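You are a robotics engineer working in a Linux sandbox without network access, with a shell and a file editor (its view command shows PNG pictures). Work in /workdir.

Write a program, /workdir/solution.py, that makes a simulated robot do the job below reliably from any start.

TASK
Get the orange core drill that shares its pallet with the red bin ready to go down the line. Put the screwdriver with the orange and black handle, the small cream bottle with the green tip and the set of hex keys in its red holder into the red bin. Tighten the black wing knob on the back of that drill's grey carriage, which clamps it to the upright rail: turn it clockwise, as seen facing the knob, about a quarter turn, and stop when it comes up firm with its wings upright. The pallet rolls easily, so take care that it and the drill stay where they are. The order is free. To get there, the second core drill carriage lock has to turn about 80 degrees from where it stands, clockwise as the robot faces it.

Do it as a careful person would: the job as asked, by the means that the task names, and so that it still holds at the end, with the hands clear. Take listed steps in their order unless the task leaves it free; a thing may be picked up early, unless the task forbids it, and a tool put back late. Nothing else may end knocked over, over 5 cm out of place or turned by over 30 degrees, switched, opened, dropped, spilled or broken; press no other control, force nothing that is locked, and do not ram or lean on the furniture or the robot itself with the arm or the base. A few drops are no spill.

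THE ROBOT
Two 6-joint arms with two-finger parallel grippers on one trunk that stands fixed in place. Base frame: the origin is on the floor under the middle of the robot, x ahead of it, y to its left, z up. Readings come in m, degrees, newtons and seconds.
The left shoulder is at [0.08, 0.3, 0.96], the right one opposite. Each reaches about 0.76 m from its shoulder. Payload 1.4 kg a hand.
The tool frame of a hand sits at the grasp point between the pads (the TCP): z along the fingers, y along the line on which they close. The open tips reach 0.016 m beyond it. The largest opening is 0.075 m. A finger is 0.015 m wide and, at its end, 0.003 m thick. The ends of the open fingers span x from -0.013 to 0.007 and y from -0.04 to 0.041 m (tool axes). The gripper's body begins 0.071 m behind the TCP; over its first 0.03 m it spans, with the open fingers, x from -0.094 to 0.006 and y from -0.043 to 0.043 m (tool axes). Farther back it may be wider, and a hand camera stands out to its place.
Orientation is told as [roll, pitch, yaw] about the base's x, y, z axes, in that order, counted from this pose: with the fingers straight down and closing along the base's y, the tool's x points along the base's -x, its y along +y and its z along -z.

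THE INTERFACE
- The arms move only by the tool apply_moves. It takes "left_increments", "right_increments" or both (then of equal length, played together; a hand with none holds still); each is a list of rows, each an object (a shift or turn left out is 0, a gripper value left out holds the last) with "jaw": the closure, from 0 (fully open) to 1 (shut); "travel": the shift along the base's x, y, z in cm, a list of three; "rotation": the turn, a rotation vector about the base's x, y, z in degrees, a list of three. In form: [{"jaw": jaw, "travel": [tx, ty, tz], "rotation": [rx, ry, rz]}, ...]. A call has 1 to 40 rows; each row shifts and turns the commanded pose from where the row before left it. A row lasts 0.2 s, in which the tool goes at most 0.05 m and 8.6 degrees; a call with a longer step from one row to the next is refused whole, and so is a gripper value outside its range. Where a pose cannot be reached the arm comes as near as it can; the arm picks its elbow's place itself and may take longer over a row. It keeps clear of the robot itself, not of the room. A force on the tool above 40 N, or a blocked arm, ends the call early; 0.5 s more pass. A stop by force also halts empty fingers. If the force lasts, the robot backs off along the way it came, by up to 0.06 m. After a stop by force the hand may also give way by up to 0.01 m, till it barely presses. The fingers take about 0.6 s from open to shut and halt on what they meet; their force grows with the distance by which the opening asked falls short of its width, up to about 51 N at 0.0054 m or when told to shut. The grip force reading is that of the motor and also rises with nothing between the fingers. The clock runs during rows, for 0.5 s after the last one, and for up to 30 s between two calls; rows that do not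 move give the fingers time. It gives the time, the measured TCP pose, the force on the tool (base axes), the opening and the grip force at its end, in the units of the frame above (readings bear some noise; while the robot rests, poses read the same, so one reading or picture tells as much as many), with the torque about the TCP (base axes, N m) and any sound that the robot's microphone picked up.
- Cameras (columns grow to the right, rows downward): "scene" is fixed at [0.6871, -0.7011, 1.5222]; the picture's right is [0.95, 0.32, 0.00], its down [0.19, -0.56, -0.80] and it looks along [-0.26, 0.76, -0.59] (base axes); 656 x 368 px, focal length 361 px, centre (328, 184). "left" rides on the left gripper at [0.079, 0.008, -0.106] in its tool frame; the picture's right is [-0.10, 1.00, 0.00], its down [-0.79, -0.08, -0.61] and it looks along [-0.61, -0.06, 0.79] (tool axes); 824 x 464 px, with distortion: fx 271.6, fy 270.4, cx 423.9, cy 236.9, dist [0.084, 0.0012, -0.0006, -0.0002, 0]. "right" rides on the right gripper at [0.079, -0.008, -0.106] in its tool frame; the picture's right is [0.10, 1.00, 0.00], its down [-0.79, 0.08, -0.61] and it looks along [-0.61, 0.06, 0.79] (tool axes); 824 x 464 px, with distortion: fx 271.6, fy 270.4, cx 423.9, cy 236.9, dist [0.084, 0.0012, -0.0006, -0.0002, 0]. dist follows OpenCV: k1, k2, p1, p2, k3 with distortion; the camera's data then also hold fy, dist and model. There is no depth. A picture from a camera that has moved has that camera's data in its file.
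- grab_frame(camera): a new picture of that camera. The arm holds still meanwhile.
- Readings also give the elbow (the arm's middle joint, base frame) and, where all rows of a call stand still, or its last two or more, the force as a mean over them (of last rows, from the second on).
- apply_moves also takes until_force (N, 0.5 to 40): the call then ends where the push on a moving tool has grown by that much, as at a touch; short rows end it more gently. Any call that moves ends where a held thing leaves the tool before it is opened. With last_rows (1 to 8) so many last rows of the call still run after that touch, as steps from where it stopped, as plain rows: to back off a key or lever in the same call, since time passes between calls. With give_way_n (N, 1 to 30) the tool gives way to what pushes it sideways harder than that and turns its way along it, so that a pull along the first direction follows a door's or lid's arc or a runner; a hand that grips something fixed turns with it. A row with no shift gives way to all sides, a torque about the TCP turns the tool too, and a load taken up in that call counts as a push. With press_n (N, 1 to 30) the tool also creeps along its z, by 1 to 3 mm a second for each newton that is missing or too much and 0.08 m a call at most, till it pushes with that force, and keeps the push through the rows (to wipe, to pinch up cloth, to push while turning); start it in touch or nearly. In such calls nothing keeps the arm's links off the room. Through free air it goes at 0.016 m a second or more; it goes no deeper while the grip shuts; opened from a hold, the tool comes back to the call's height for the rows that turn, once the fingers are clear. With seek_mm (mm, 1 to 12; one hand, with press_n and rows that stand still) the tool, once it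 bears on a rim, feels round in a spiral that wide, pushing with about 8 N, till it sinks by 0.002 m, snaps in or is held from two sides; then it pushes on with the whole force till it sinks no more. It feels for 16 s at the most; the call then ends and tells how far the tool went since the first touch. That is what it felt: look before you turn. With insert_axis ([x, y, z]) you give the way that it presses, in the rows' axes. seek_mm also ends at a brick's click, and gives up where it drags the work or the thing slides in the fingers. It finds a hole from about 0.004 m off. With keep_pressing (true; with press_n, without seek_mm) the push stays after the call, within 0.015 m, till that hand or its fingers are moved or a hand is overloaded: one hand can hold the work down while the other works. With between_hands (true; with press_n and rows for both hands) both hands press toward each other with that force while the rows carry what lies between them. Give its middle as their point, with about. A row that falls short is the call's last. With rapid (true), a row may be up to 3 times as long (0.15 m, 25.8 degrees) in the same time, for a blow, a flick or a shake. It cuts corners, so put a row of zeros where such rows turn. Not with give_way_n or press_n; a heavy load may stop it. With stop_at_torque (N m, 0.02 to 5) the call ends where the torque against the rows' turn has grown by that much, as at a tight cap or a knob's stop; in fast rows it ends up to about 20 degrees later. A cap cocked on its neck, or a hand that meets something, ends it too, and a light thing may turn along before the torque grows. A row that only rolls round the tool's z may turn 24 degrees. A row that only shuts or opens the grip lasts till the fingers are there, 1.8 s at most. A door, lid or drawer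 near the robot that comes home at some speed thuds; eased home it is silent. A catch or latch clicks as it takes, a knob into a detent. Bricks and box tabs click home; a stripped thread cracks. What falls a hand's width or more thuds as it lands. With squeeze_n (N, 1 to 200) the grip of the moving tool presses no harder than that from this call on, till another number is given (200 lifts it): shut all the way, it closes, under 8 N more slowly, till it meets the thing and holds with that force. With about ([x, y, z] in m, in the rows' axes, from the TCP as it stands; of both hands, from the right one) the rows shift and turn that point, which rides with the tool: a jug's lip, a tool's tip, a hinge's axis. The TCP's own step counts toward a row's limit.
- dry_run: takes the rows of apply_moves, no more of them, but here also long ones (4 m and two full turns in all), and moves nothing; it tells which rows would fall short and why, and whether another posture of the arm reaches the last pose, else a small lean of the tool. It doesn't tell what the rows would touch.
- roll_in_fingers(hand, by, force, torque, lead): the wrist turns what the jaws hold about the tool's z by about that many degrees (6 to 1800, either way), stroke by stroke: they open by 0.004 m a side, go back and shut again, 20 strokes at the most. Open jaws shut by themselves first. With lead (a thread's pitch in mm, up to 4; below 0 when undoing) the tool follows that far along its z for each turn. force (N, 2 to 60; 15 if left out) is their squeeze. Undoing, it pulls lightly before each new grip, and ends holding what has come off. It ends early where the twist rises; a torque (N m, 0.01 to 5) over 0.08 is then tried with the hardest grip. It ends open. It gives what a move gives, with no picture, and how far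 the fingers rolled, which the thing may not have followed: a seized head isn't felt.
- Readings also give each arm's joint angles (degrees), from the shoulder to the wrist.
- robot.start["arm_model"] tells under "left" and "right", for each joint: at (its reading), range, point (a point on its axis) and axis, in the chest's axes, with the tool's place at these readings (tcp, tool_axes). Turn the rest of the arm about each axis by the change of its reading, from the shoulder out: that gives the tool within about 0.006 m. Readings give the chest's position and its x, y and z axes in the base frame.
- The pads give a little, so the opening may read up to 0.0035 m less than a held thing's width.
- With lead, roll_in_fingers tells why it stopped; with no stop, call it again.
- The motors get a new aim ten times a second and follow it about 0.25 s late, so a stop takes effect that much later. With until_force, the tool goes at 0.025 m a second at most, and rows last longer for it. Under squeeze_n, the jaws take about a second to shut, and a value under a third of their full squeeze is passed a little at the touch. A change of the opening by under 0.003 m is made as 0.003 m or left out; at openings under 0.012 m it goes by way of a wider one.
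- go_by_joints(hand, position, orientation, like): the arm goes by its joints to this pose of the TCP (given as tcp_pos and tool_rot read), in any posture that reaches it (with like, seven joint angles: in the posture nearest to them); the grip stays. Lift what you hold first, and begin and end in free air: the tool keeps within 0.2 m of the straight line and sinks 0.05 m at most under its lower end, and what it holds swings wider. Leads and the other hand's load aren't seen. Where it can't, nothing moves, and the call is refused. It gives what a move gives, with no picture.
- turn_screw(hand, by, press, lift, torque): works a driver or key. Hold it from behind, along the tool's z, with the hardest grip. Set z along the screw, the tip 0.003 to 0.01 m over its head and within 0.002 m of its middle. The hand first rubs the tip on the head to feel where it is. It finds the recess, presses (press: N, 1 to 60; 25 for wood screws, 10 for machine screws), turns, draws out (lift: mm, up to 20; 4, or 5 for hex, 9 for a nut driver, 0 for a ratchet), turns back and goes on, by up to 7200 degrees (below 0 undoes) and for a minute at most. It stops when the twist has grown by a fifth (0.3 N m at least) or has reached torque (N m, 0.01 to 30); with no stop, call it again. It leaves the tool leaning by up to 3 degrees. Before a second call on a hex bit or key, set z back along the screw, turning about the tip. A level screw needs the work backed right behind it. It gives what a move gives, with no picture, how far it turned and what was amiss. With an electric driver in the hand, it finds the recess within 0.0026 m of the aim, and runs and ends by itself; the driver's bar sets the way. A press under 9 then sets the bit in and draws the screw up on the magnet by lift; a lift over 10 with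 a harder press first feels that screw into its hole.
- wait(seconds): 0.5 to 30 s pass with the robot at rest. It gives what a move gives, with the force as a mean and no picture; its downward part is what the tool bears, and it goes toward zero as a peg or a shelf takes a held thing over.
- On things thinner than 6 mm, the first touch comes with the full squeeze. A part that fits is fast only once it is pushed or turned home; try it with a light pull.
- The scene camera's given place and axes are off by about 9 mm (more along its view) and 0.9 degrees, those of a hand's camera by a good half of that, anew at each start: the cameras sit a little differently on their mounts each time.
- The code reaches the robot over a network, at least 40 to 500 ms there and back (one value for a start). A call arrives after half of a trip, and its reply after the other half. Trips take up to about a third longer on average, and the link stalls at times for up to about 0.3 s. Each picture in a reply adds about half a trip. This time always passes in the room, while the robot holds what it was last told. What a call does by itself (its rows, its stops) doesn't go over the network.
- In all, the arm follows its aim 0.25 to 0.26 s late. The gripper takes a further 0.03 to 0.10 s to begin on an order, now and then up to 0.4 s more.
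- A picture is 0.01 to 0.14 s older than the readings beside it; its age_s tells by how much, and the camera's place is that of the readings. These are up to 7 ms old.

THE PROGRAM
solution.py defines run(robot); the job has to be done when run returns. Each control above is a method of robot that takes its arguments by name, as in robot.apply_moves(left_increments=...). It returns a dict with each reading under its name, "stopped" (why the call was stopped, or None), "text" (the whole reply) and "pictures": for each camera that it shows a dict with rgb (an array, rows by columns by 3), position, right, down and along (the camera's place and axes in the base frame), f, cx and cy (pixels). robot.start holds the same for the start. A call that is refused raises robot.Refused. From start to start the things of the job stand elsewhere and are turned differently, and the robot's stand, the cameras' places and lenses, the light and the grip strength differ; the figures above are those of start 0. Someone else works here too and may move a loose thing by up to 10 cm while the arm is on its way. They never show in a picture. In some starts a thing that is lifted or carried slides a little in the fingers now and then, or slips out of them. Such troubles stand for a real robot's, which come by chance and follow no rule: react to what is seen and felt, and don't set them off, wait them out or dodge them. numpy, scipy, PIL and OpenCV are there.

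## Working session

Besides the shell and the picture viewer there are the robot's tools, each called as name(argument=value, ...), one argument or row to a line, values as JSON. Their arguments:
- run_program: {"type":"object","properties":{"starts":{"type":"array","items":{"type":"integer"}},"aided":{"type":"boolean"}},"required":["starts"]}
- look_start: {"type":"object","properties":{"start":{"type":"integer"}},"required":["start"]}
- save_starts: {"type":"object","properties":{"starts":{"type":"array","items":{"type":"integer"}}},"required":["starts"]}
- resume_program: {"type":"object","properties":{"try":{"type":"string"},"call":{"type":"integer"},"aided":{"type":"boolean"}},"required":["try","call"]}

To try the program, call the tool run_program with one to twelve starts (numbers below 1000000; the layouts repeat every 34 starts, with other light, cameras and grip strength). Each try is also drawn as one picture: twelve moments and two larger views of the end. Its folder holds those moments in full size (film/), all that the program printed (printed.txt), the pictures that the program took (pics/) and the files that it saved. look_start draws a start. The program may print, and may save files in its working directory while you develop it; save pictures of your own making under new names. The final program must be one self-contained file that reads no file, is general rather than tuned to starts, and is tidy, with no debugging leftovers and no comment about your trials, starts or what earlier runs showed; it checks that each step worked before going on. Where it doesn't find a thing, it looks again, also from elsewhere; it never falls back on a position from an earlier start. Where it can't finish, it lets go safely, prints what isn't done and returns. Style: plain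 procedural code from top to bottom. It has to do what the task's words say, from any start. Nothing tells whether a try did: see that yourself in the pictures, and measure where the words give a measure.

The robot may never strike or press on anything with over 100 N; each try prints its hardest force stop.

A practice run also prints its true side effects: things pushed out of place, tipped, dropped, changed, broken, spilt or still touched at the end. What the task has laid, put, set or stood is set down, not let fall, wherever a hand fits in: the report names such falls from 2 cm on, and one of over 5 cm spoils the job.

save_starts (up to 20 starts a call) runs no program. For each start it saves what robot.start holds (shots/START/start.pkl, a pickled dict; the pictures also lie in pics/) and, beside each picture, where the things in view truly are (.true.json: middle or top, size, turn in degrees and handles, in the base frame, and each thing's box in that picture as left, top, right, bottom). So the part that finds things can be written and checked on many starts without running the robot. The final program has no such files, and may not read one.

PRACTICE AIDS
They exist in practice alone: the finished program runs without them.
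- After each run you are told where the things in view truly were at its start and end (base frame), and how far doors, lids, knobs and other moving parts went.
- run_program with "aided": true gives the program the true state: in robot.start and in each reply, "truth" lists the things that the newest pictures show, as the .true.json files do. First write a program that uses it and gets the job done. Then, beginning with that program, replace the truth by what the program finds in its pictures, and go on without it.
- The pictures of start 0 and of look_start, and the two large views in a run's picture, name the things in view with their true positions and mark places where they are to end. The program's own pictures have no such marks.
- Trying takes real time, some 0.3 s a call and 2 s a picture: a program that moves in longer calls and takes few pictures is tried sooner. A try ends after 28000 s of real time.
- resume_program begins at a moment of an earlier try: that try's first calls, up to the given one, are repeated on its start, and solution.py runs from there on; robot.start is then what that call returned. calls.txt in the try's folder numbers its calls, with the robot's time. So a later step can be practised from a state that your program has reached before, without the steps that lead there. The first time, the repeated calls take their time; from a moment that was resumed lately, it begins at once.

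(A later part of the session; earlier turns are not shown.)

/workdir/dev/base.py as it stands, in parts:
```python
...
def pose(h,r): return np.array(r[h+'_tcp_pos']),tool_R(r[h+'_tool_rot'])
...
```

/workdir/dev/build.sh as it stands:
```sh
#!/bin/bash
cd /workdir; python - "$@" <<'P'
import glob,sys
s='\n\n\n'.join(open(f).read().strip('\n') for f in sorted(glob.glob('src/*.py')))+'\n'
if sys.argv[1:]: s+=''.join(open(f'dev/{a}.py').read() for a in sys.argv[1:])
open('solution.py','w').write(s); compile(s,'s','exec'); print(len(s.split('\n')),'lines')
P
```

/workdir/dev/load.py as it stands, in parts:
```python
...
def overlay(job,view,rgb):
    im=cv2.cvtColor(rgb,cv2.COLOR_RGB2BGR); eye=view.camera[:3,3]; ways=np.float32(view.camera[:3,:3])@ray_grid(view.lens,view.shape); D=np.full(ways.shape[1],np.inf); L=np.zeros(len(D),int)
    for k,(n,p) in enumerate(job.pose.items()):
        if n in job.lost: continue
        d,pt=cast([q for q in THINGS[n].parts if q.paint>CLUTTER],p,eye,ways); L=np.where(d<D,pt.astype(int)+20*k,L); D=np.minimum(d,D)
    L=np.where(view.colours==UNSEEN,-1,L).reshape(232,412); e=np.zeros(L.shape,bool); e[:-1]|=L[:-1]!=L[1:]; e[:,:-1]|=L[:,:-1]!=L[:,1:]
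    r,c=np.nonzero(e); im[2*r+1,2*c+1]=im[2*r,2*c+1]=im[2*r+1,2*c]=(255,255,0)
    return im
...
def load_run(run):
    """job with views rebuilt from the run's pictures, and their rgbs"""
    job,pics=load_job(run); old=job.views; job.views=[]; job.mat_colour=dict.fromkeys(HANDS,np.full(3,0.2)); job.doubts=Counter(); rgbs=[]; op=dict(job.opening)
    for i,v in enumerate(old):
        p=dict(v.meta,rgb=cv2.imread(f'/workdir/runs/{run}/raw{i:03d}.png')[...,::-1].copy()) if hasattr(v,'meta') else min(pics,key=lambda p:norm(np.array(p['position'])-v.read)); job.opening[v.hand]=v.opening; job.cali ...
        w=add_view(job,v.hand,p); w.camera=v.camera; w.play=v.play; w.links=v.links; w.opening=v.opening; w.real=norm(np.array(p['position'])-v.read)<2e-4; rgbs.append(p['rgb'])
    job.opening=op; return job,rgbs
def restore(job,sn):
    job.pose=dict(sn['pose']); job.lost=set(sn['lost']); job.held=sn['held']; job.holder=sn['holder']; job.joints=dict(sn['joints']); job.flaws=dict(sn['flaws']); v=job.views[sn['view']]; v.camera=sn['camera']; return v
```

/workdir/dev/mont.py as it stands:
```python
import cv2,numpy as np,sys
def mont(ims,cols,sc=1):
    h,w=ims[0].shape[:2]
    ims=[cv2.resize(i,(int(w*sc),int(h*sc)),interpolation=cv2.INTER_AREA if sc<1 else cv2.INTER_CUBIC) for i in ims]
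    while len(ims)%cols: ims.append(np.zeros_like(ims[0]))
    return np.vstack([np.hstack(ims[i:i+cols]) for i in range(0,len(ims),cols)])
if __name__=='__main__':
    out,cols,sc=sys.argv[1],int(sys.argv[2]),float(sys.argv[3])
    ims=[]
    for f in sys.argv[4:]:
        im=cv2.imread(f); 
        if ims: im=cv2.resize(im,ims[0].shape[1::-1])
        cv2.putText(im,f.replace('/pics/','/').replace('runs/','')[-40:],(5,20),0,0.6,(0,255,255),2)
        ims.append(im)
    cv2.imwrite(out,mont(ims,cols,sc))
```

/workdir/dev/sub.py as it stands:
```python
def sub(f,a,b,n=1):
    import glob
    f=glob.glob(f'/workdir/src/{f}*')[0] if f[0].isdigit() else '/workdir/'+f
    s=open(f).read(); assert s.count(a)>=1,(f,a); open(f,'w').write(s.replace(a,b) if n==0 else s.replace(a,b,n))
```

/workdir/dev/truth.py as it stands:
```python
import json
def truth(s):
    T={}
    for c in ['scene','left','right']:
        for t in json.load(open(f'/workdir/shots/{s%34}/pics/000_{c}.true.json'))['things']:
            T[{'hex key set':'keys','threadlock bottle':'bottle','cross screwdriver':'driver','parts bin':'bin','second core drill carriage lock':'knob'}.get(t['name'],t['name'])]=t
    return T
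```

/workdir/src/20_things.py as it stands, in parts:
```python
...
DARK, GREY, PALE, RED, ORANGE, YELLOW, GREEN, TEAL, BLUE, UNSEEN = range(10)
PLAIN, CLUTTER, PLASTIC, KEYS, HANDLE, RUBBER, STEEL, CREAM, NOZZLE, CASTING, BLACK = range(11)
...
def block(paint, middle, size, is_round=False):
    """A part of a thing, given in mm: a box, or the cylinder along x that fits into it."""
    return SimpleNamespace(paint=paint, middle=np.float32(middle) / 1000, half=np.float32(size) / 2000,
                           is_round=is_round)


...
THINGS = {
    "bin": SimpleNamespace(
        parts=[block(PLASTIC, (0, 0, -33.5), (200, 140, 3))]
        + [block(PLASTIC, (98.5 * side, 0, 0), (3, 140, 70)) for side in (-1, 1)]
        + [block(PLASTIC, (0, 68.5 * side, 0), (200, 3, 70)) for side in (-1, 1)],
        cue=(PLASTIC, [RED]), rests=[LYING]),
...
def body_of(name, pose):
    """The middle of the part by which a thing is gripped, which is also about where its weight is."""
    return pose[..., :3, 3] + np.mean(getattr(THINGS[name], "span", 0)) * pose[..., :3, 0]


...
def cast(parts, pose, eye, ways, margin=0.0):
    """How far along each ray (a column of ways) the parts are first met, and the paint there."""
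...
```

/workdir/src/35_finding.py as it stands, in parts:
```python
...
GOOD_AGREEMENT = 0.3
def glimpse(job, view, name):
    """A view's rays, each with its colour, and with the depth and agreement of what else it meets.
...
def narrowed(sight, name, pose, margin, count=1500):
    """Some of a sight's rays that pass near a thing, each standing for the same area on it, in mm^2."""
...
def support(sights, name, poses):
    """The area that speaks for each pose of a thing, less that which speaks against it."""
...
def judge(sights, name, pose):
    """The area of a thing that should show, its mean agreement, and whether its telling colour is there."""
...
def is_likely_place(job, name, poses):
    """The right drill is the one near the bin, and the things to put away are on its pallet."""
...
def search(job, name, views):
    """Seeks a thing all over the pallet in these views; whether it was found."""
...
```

View /workdir/runs/016_start11/survey.jpg

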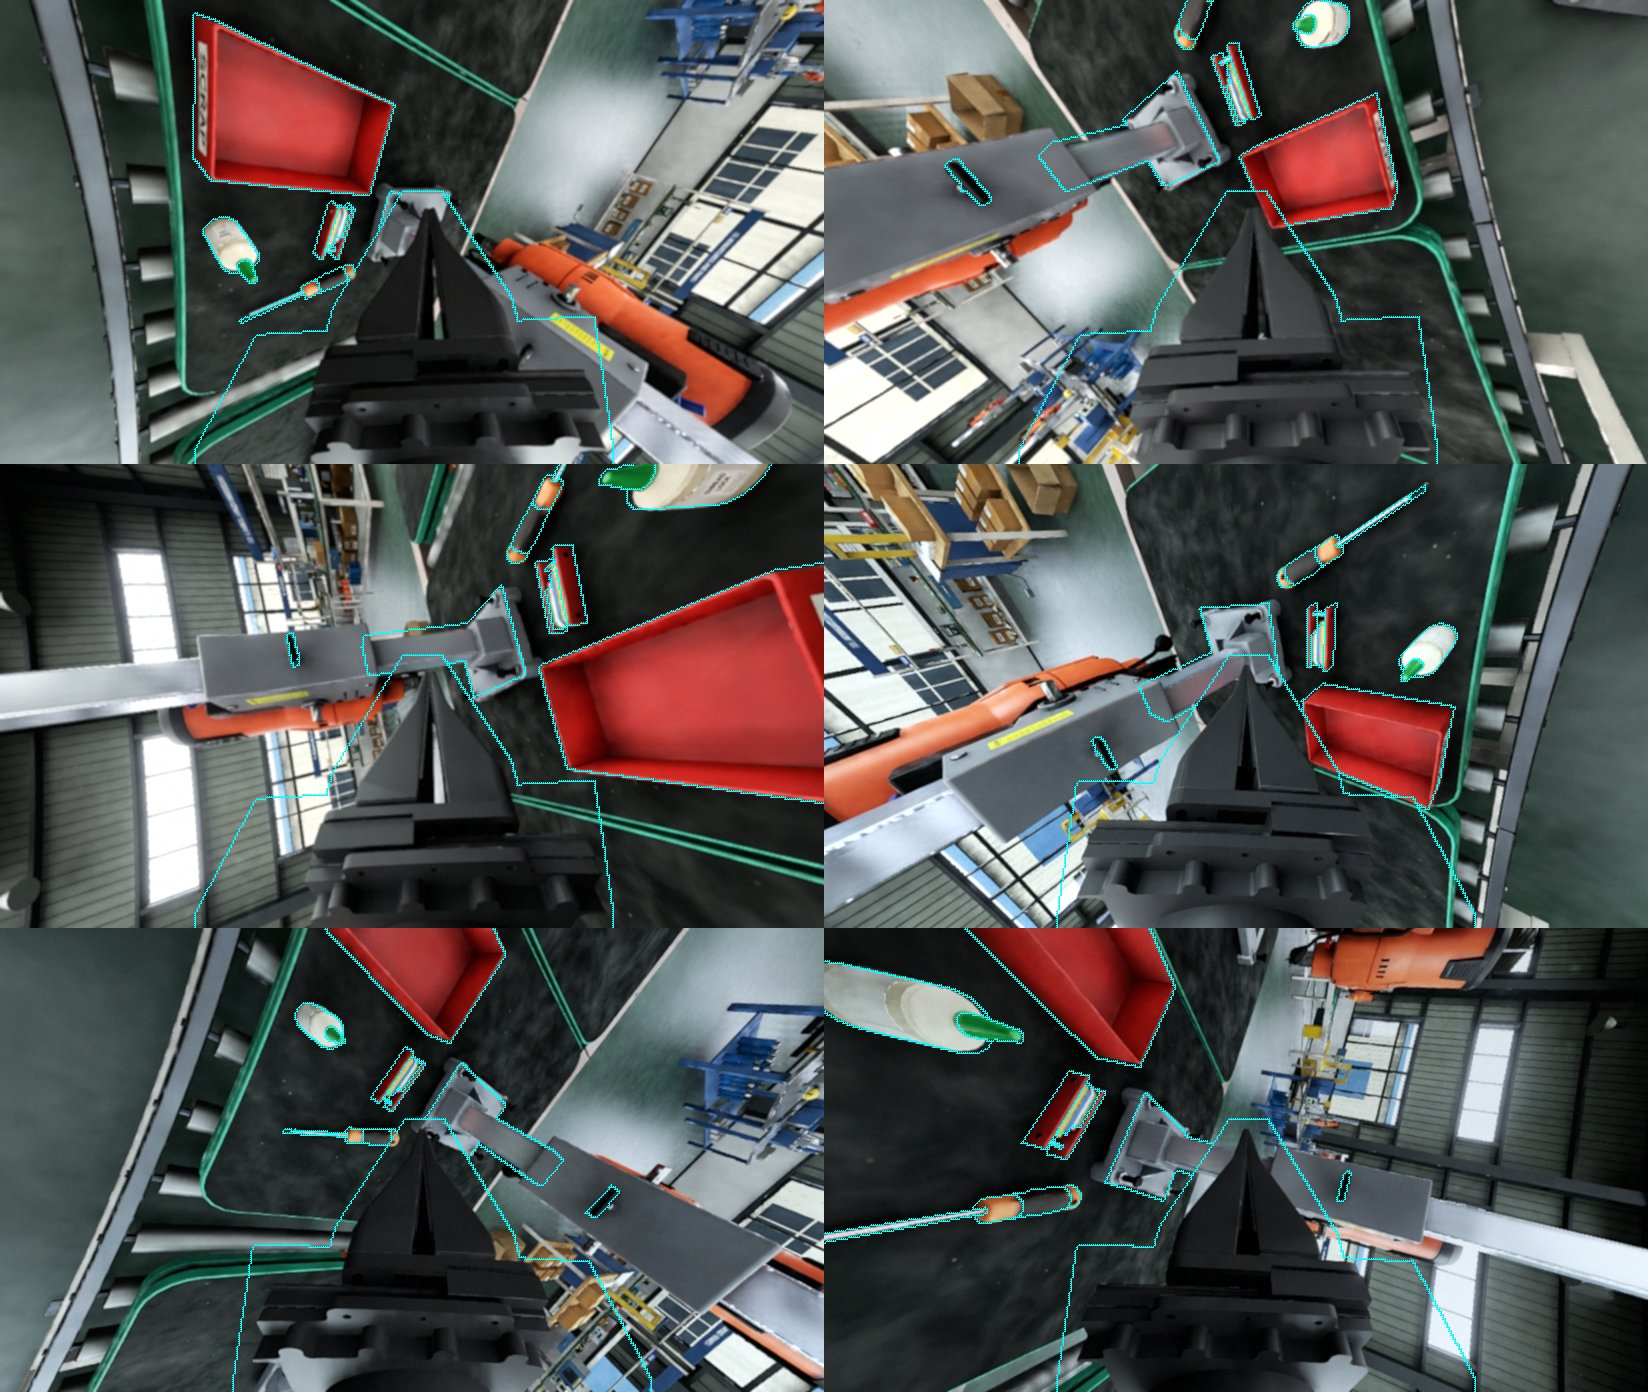

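```bash
cd /workdir/dev && export OMP_NUM_THREADS=1 && cat > t4.py <<'P'
from load import *
ims=[]
for run,n in (('016_start11','screwdriver'),('016_start33','screwdriver'),('016_start11','hex keys')):
    job,rgbs=load_run(run); sn=job.snapshots[0]; idx=(2,3,4,5,6,9,10,11,12,13); views=[job.views[i] for i in idx]
    restore(job,sn); p0=job.pose[n].copy()
    for v in views:
        d,_=cast(THINGS[n].parts,p0,v.camera[:3,3],np.float32(v.camera[:3,:3])@v.ways,0.008); v.colours=np.where(np.isfinite(d)&(v.colours!=UNSEEN),DARK,v.colours)
    for k in range(4):
        job.lost={n}
        if search(job,n,views): break
    else: print('none'); continue
    near=[narrowed(glimpse(job,v,n),n,job.pose[n],0.009,300) for v in views]
    s=np.array([support([q],n,job.pose[n]) for q in near]); print(run,n,job.pose[n][:3,3],body_of(n,job.pose[n]),s.round(),s.sum(),[round(judge([q],n,job.pose[n]).area) for q in near])
    for i in np.argsort(-s)[:2]: ims.append(overlay(job,views[i],rgbs[idx[i]]))
cv2.imwrite('../out/a.png',np.vstack([np.hstack(ims[i:i+2]) for i in range(0,len(ims),2)]))
P
python t4.py
```

```text
016_start11 screwdriver [ 0.81 -0.45  0.74] [ 0.84 -0.42  0.74] [  0.   0. 792.   0.   0.   0.   0.   0.   0.   0.] 791.8160400390625 [0, 0, 1994, 0, 0, 0, 0, 0, 0, 0]
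016_start33 screwdriver [ 0.83 -0.44  0.74] [ 0.79 -0.45  0.74] [   0.    0. 1256.    0.    0.    0.    0.    0.    0.    0.] 1255.5723876953125 [0, 0, 1938, 0, 0, 0, 0, 0, 0, 0]
none
```

View /workdir/out/a.png

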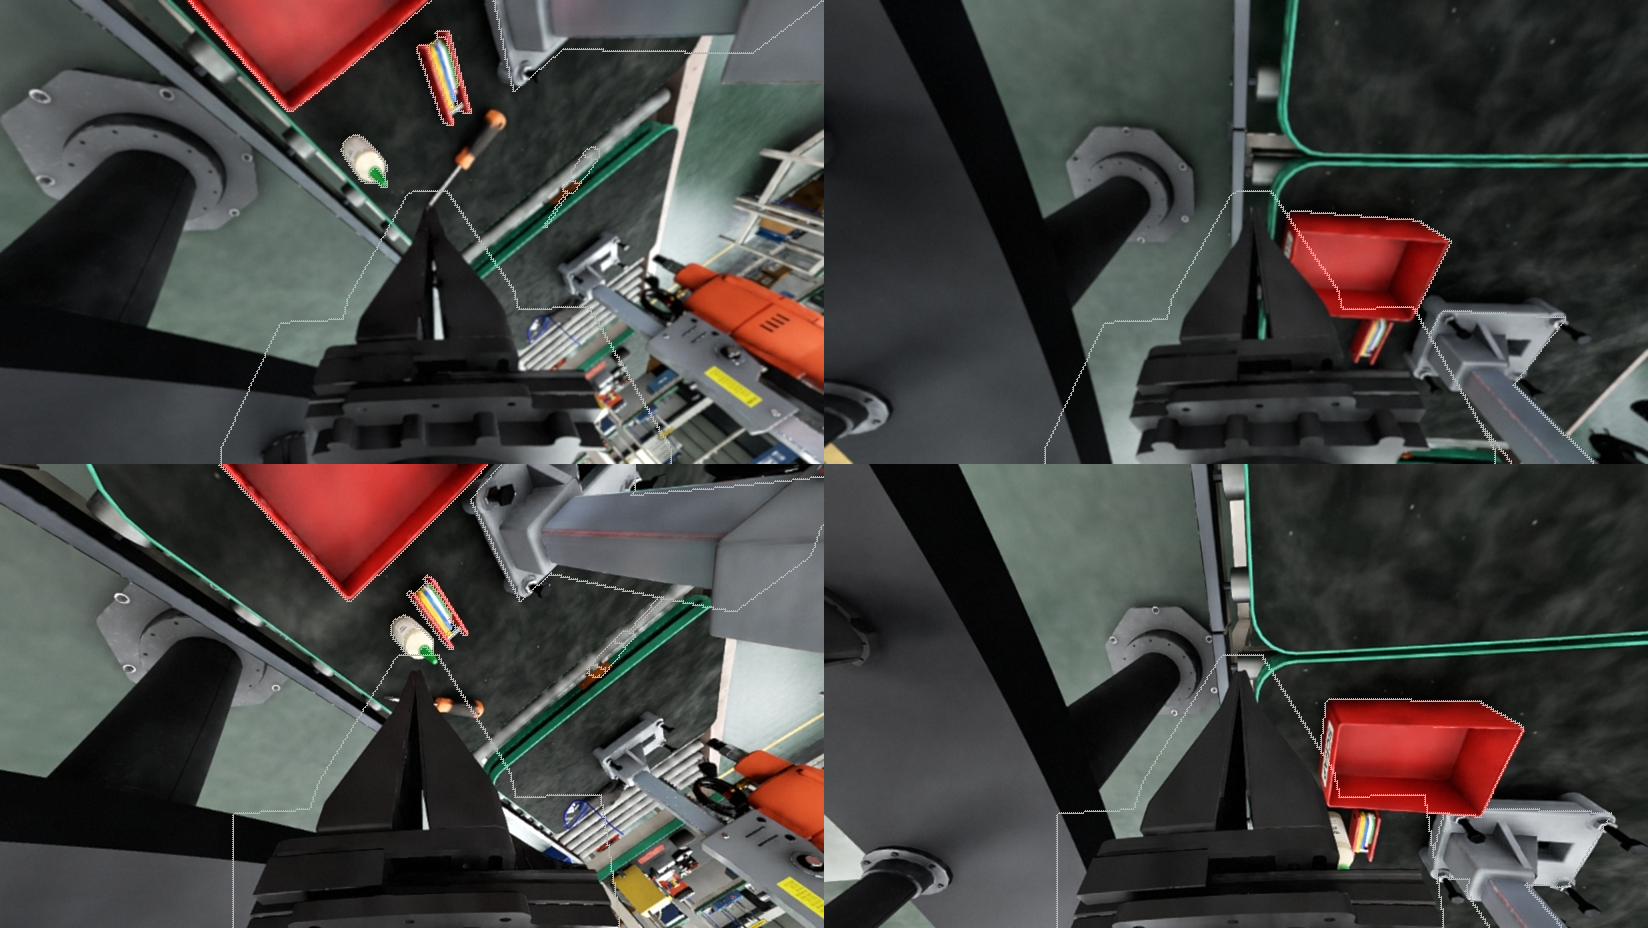

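```bash
cd /workdir && cp -r src old/src7 && export OMP_NUM_THREADS=1 && python - <<'P'
import sys; sys.path.insert(0,'/workdir/dev')
from sub import sub
sub('35','''    return SimpleNamespace(pose=pose, support=support(near, name, pose),
                           fits=verdict.telling and verdict.agreement > GOOD_AGREEMENT)''','''    fits = verdict.telling and verdict.agreement > GOOD_AGREEMENT and is_likely_place(job, name, pose)
    return SimpleNamespace(pose=pose, support=support(near, name, pose), fits=fits)''')
sub('35','''np.abs(body_of(name, poses)[:, :2] - middle) < half, axis=1)''','''np.abs(body_of(name, poses)[..., :2] - middle) < half, axis=-1)''')
sub('20','''        + [block(PLASTIC, (0, 68.5 * side, 0), (200, 3, 70)) for side in (-1, 1)],
''','''        + [block(PLASTIC, (0, 68.5 * side, 0), (200, 3, 70)) for side in (-1, 1)]
        + [block(CLUTTER, (100 * side, 0, 0), (1, 110, 32)) for side in (-1, 1)],  # Its label.
''')
P
cd dev && python - <<'P'
from load import *
ims=[]
for run,i in (('016_start11',3),('016_start33',3),('016_start3',3),('016_start4',3)):
    job,rgbs=load_run(run); sn=job.snapshots[0]; restore(job,sn); ims.append(overlay(job,job.views[i],rgbs[i])[:300,100:600])
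cv2.imwrite('../out/a.png',np.vstack([np.hstack(ims[i:i+2]) for i in range(0,len(ims),2)]))
P
```

```text
(no output)
```

View /workdir/out/a.png

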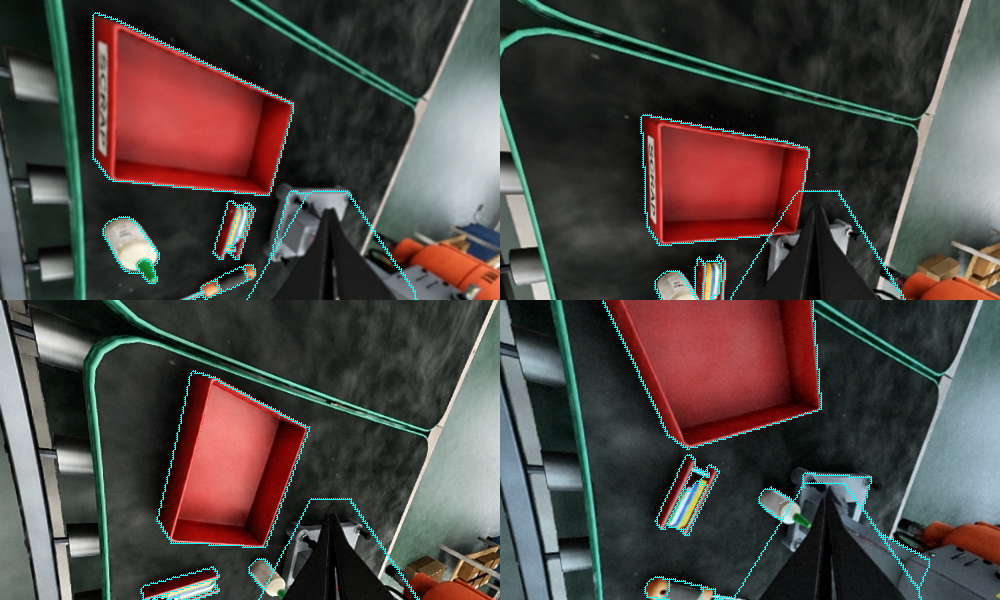

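```bash
cd /workdir/dev && export OMP_NUM_THREADS=1 && (timeout 570 python t3.py 0 > ../out/t3a.txt 2>&1 &) ; timeout 570 python t3.py 1 > ../out/t3b.txt 2>&1; sleep 20; cat ../out/t3a.txt ../out/t3b.txt; cd ..; dev/build.sh hook
```

```text
016_start18 38        scr [-4. -1. -5.] 2 a0.82 True 6s
016_start18 38        scr [-5. -2. -4.] 2 a0.80 True 6s
016_start18 38 forget scr [-4. -1. -6.] 1 a0.83 True 5s
016_start18 38 forget scr [-5. -1. -4.] 2 a0.82 True 5s
016_start18 72        scr [-4. -4. -6.] -1 a0.69 True | hex [-129.   -8.    2.] -76 a0.87 True | bot [-2. -1. -0.] 0 a0.82 True 17s
016_start18 72        scr [-5. -3. -6.] -1 a0.70 True | hex [-129.   -9.    3.] -76 a0.85 True | bot [-2. -1. -1.] 0 a0.85 True 18s
016_start18 72 forget scr [-4. -3. -6.] -1 a0.68 True | hex [-129.   -7.    1.] -76 a0.88 True | bot [-2. -1.  1.] 0 a0.81 True 12s
016_start18 72 forget scr [-3. -3. -6.] -1 a0.72 True | hex [-129.   -7.    0.] -76 a0.88 True | bot [-1. -1. -1.] 0 a0.82 True 13s
016_start33 27        scr [-4. -3. -4.] 1 a0.81 True 6s
016_start33 27        scr [-4. -2. -4.] 1 a0.81 True 6s
016_start33 27 forget scr [-4. -3. -4.] 1 a0.82 True 4s
016_start33 27 forget scr [-3. -3. -4.] 1 a0.82 True 4s
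016_start11 28        scr [  3. -13.  -1.] -1 a0.72 True | hex [ -0. -15.   2.] -0 a0.86 True 11s
016_start11 28        scr [  3. -12.  -2.] -1 a0.73 True | hex [ -1. -16.   2.] 1 a0.84 True 12s
016_start11 28 forget scr [  4. -14.  -1.] -1 a0.80 True | hex [ 81. -94.  -9.] -69 a0.58 False 10s
016_start18 56        scr [-2. -2. -5.] -1 a0.49 True | hex [-113.  -14.   -1.] -75 a0.87 True 15s
016_start18 56        scr [-2. -1. -6.] -1 a0.79 True | hex [-3.  2.  1.] 0 a0.87 True 13s
016_start18 56 forget scr [-1. -1. -6.] -1 a0.79 True | hex [-4.  2.  2.] -1 a0.87 True 12s
016_start18 56 forget scr LOST | hex [-112.  -15.   -1.] -77 a0.87 True 11s
016_start26 23        scr [-2.  0. -4.] 1 a0.86 True 4s
016_start26 23        scr [-2. -0. -3.] 1 a0.87 True 4s
016_start26 23 forget scr [-2. -1. -4.] 1 a0.87 True 4s
016_start26 23 forget scr [-2. -0. -3.] 1 a0.86 True 4s
016_start4 39        scr [-6. -5. -4.] -1 a0.86 True | hex [-140.  -63.   -4.] 14 a0.92 True 11s
016_start4 39        scr [-6. -5. -6.] -0 a0.85 True | hex [-4.  2. -2.] -1 a0.86 True 11s
016_start4 39 forget scr [-6. -5. -5.] -2 a0.86 True | hex [-143.  -58.   -3.] 14 a0.92 True 8s
016_start4 39 forget scr [-6. -5. -6.] -0 a0.88 True | hex [-4. -1. -1.] -0 a0.87 True 8s
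016_start25 27        scr [ 1.  4. -1.] -1 a0.83 True 5s
016_start25 27        scr [ 0.  2. -1.] -0 a0.82 True 5s
016_start25 27 forget scr [1. 2. 0.] -1 a0.84 True 5s
016_start25 27 forget scr [ 1.  2. -2.] -0 a0.85 True 3s
1626 lines
```

```bash
cd /workdir && export OMP_NUM_THREADS=1 && python - <<'P'
import sys; sys.path.insert(0,'/workdir/dev')
from sub import sub
sub('20','''# The first two paints only''','''# The first three paints only''')
sub('20','''PLAIN, CLUTTER, PLASTIC, KEYS, HANDLE, RUBBER, STEEL, CREAM, NOZZLE, CASTING, BLACK = range(11)
AGREEMENT = np.float32([
    [0.0, 0.0, 0.0, 0.0, 0.0, 0.0, 0.0, 0.0, 0.0, 0],
''','''PLAIN, LABEL, CLUTTER, PLASTIC, KEYS, HANDLE, RUBBER, STEEL, CREAM, NOZZLE, CASTING, BLACK = range(12)
AGREEMENT = np.float32([
    [0.0, 0.0, 0.0, 0.0, 0.0, 0.0, 0.0, 0.0, 0.0, 0],
    [0.0, 1.0, 1.0, 1.0, 0.5, 0.5, 0.0, 0.0, 0.5, 0],
''')
sub('20','''[block(CLUTTER, (100 * side, 0, 0), (1, 110, 32)) for side in (-1, 1)],  # Its label.''','''[block(LABEL, (100 * side, 0, 0), (1, 110, 32)) for side in (-1, 1)],''')
P
grep -n "CLUTTER\|PLAIN" src/3*.py; cd dev; (timeout 570 python t3.py 0 > ../out/t3a.txt 2>&1 &) ; timeout 570 python t3.py 1 > ../out/t3b.txt 2>&1; sleep 50; cat ../out/t3a.txt ../out/t3b.txt; cd ..; dev/build.sh hook
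```

```text
src/35_finding.py:15:    paint = np.where((ways[2] < 0) & (ahead > 0.37) & (ahead < 1.05), PLAIN, CLUTTER)
src/35_finding.py:30:    parts = [part for part in THINGS[name].parts if part.paint > CLUTTER]
src/35_finding.py:41:    return np.where((depth < sight.depth + 0.004) & (paint > CLUTTER), paint, PLAIN)
src/35_finding.py:49:        total += sight.unit * ((AGREEMENT[paint, sight.colours] - sight.explained) * (paint != PLAIN)).sum(-1)
src/35_finding.py:57:        np.isin(paint, (PLAIN, RUBBER), invert=True), AGREEMENT[paint, sight.colours], paint == cue_paint,
src/35_finding.py:132:    few = rng.choice(np.flatnonzero(paints > CLUTTER), 100)
016_start18 38        scr [-3. -1. -5.] 2 a0.83 True 6s
016_start18 38        scr [-5. -2. -4.] 2 a0.80 True 6s
016_start18 38 forget scr [-4. -1. -6.] 1 a0.83 True 5s
016_start18 38 forget scr [-4. -1. -5.] 2 a0.81 True 5s
016_start18 72        scr [-3. -2. -6.] 0 a0.81 True | hex [-2. -0.  1.] 1 a0.83 True | bot [-2. -0. -0.] 0 a0.71 True 15s
016_start18 72        scr [-3. -2. -6.] 0 a0.81 True | hex [-2. -0.  0.] 1 a0.83 True | bot [-2. -1.  0.] 0 a0.70 True 14s
016_start18 72 forget scr [-3. -1. -5.] -0 a0.82 True | hex [-3. -1.  2.] 1 a0.83 True | bot [-1. -1. -2.] 0 a0.72 True 13s
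016_start18 72 forget scr [-3. -2. -6.] -0 a0.78 True | hex [-3.  2.  0.] -0 a0.83 True | bot [-2. -1. -1.] 0 a0.71 True 18s
016_start33 27        scr [-3. -3. -5.] 1 a0.83 True 4s
016_start33 27        scr [-3. -2. -5.] 1 a0.81 True 3s
016_start33 27 forget scr [-4. -2. -4.] 2 a0.82 True 3s
016_start33 27 forget scr [-3. -3. -4.] 2 a0.82 True 5s
016_start11 28        scr [  4. -13.  -2.] -1 a0.73 True | hex [ -1. -16.   2.] -0 a0.86 True 14s
016_start11 28        scr [  3. -13.  -1.] -1 a0.75 True | hex [  0. -15.   0.] 1 a0.84 True 15s
016_start11 28 forget scr [  3. -13.  -1.] -0 a0.72 True | hex [ -0. -16.   1.] -0 a0.86 True 11s
016_start11 28 forget scr [  3. -13.  -1.] -1 a0.73 True | hex [ -1. -15.   2.] -1 a0.85 True 9s
016_start18 56        scr [-2. -1. -5.] -1 a0.77 True | hex [-3.  2.  1.] 1 a0.86 True 13s
016_start18 56        scr [-1. -0. -5.] -0 a0.79 True | hex [-4.  2.  1.] 1 a0.87 True 13s
016_start18 56 forget scr [-1. -0. -6.] -1 a0.76 True | hex [-4.  1.  2.] 2 a0.87 True 13s
016_start18 56 forget scr [-2. -1. -6.] -1 a0.79 True | hex [-3.  2.  1.] 1 a0.88 True 13s
016_start26 23        scr [-3. -0. -2.] 1 a0.85 True 5s
016_start26 23        scr [-2.  0. -3.] 1 a0.86 True 6s
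016_start26 23 forget scr [-3. -0. -3.] 1 a0.86 True 5s
016_start26 23 forget scr [-2. -1. -3.] 1 a0.84 True 5s
016_start4 39        scr [-5. -4. -6.] -0 a0.87 True | hex [-4.  1. -2.] -1 a0.86 True 8s
016_start4 39        scr [-6. -5. -5.] -1 a0.85 True | hex [-5.  2. -0.] -3 a0.86 True 8s
016_start4 39 forget scr [-6. -5. -5.] -1 a0.85 True | hex [-4.  2. -1.] -1 a0.86 True 7s
016_start4 39 forget scr [-6. -5. -5.] -0 a0.87 True | hex [-1.  2. -6.] -5 a0.85 True 10s
016_start25 27        scr [-0.  2.  0.] -1 a0.82 True 3s
016_start25 27        scr [-0.  2. -0.] -0 a0.82 True 3s
016_start25 27 forget scr [ 1.  3. -1.] -0 a0.84 True 3s
016_start25 27 forget scr [-0.  2.  0.] -1 a0.85 True 3s
1627 lines
```

```bash
cd /workdir && grep -v "jaw\|glide" runs/016_start11/log.txt | cut -c1-200 | sed -n '8,60p'
```

```text
[   59]   fit left [-0.3  0.2  0.2 -0.5 -1.  -1.5  1.1 -0.5 -1.2  0.4 -0.6 -0.2 -0.  -0.3  0.5  0.2 -0.7 -0.3]
[   59]   fit right [ 0.3  0.   0.8 -0.8  0.1 -0.9  0.7  0.3 -1.9 -0.6 -0.7 -0.3  0.   0.3  0.4 -0.2 -0.5  0.3]
[   86] look 16 right links 6 play 0.5: bin 5,2,0 0.1 | knob 3,1,-2 1.3 | bott 5,1,0 | hex  5,1,0 -0.8 | scre 5,3,1 -1.2 
[   86]   knob knob 3,1,-3 0.9 true 90.0
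[   89] look 17 right links 6 play 0.8: bin 5,2,0 0.1 | knob 3,1,-3 0.9 | bott 5,1,0 | hex  5,1,0 -0.8 | scre 5,3,1 -1.2 
[   89]   knob knob 3,1,-3 3.9 true 90.0
[   93]    TRUTH moved knob [0. 0. 0.] tilt None 90.8
[   96]    TRUTH moved knob [0. 0. 0.] tilt None 111.4
[   99]    TRUTH moved knob [0. 0. 0.] tilt None 137.7
[  102]    TRUTH moved knob [0. 0. 0.] tilt None 163.4
[  103]    TRUTH moved knob [0. 0. 0.] tilt None 167.4
[  104]    TRUTH moved knob [0. 0. 0.] tilt None 171.4
[  105]    TRUTH moved knob [0. 0. 0.] tilt None 175.5
[  106]    TRUTH moved knob [0. 0. 0.] tilt None 179.7
[  110] look 18 right links 0 play 0.0: bin 5,2,0 0.1 | knob 3,1,-3 -0.0 | bott 5,1,0 | hex  5,1,0 0.2 | scre 5,3,1 -1.2 
[  110]   knob knob 3,3,-3 -0.7 true 180.0
[  110] PLAN call 50 screwdriver right bin=True cost 10.2 tilt 54 open 59 spot [564.1 119.  753.8] drop 15
[  120] look 19 right links 6 play 0.5: bin 5,6,0 1.3 | knob 3,3,-3 -0.7 | bott 5,1,0 | hex  5,2,0 0.7 | scre 4,2,1 -1.2 
[  123] look 20 right links 6 play 0.5: bin 6,8,0 1.9 | knob 3,3,-3 -0.7 | bott 5,1,0 | hex  6,3,0 0.2 | scre 3,1,1 -0.3 
[  139] look 21 right links 0 play 0.0: bin 7,5,0 1.6 | knob 3,3,-3 -0.7 | bott 6,2,0 | hex  7,2,0 0.6 | scre 3,3,1 2.3 grip [16.   0.   0.1]
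[  139] PLAN call 62 screwdriver right bin=True cost 7.5 tilt 52 open 59 spot [566.9 122.4 751.1] drop 12
[  148]    TRUTH moved screwdriver [  0.  -1. -15.] tilt 43 
[  151] look 22 right links 0 play 0.0: bin 9,2,0 1.8 | knob 3,3,-2 -0.7 | bott 7,1,0 | hex  8,1,0 0.3 | scre 6,2,3 2.7 
[  151] PLAN call 70 hex keys right bin=True cost 23.0 tilt 61 open 75 spot [534.2 122.1 751.2] drop 14
[  164] look 23 right links 2 play 0.5: bin 5,5,0 0.9 | knob 3,3,-2 -0.7 | bott 7,1,0 | hex  6,1,0 0.9 | scre 2,5,3 1.9 
[  167] look 24 right links 6 play 0.7: bin 3,7,0 1.3 | knob 3,3,-2 -0.7 | bott 7,1,0 | hex  4,1,0 0.6 | scre 0,6,3 2.2 
[  173]    TRUTH moved hex keys [-3.  3.  2.] tilt 7 
[  182] look 25 right links 0 play 0.0: bin 6,10,0 1.1 | knob 3,3,-2 -0.7 | bott 7,1,0 | hex  6,-2,1 -0.8 | scre 3,9,3 2.0 grip [24.9 -0.  -8.2]
[  182] PLAN call 81 hex keys right bin=True cost 5.7 tilt 61 open 75 spot [536.4 128.6 751.4] drop 14
[  191]    TRUTH moved hex keys [-2.  0. -2.] tilt 11 
[  194] look 26 right links 0 play 0.0: bin 5,15,0 0.9 | knob 3,3,-2 -0.7 | bott 7,1,0 | hex  4,10,-1 0.9 | scre 2,14,4 1.9 
[  194] PLAN call 89 bottle left bin=True cost 2.2 tilt 38 open 62 spot [617.2 154.1 787. ] drop 2
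[  209] look 27 left links 6 play 0.7: bin LOST | knob 3,3,-2 -0.7 | bott 5,2,0 | hex  4,10,-1 0.9 | scre 2,1,-0 0.4 
[  209] SETBACK call 93 the place of the bin has changed
[  220] look 28 left links 6 play 1.2: bin LOST | knob 3,3,-2 -0.7 | bott 5,2,0 | hex  LOST | scre 3,2,0 0.7 
[  224] look 29 left links 6 play 0.8: bin LOST | knob 3,3,-2 -0.7 | bott 5,3,0 | hex  LOST | scre 6,2,2 -0.4 
[  228] look 30 left links 6 play 0.7: bin LOST | knob 3,3,-2 -0.7 | bott 6,2,0 | hex  LOST | scre -2,-10,1 8.1 
[  234] look 31 left links 6 play 0.7: bin LOST | knob 3,3,-2 -0.7 | bott 3,3,0 | hex  LOST | scre -2,-9,1 8.9 
[  238] look 32 left links 6 play 0.6: bin LOST | knob 3,3,-2 -0.7 | bott 4,2,0 | hex  LOST | scre LOST 
[  250] look 33 right links 6 play 0.9: bin LOST | knob 3,3,-2 -0.7 | bott 4,2,0 | hex  LOST | scre LOST 
[  253] look 34 right links 6 play 0.2: bin LOST | knob 3,3,-2 -0.7 | bott 4,0,0 | hex  LOST | scre LOST 
[  257] look 35 right links 6 play 0.9: bin LOST | knob 3,3,-2 -0.7 | bott 5,0,0 | hex  LOST | scre LOST 
[  263] look 36 right links 6 play 0.7: bin LOST | knob 3,3,-2 -0.7 | bott 4,1,0 | hex  LOST | scre LOST 
[  266] look 37 right links 6 play 1.2: bin LOST | knob 3,3,-2 -0.7 | bott 4,2,0 | hex  LOST | scre LOST 
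[  266]   search bin 10 True
[  266]   search hex keys 10 True
[  266]   search screwdriver 10 True
[  266] PLAN call 116 bottle left bin=True cost 2.4 tilt 39 open 65 spot [624.1 139.1 787. ] drop 2
[  288] look 38 left links 6 play 0.7: bin 7,1,0 -0.4 | knob 3,3,-2 -0.7 | bott 3,3,0 | hex  5,-0,3 -0.8 | scre 9,1,-2 -1.7 
[  292] look 39 left links 6 play 0.7: bin 9,1,0 -0.5 | knob 3,3,-2 -0.7 | bott 5,2,0 | hex  6,0,1 -1.3 | scre 10,2,-3 -1.7 
[  305] look 40 left links 6 play 1.5: bin 7,2,0 -0.7 | knob 3,3,-2 -0.7 | bott 3,0,3 | hex  3,2,1 -1.6 | scre 8,3,-3 -1.7 grip [-3.3 -0.  -1.4]
[  305] PLAN call 128 bottle left bin=True cost 1.3 tilt 39 open 65 spot [625.3 141.2 787. ] drop 2
[  320] look 41 left links 6 play 0.8: bin 6,2,0 -0.4 | knob 3,3,-2 -0.7 | bott 3,1,-1 | hex  3,1,1 -1.2 | scre 7,2,-2 -0.9 
```

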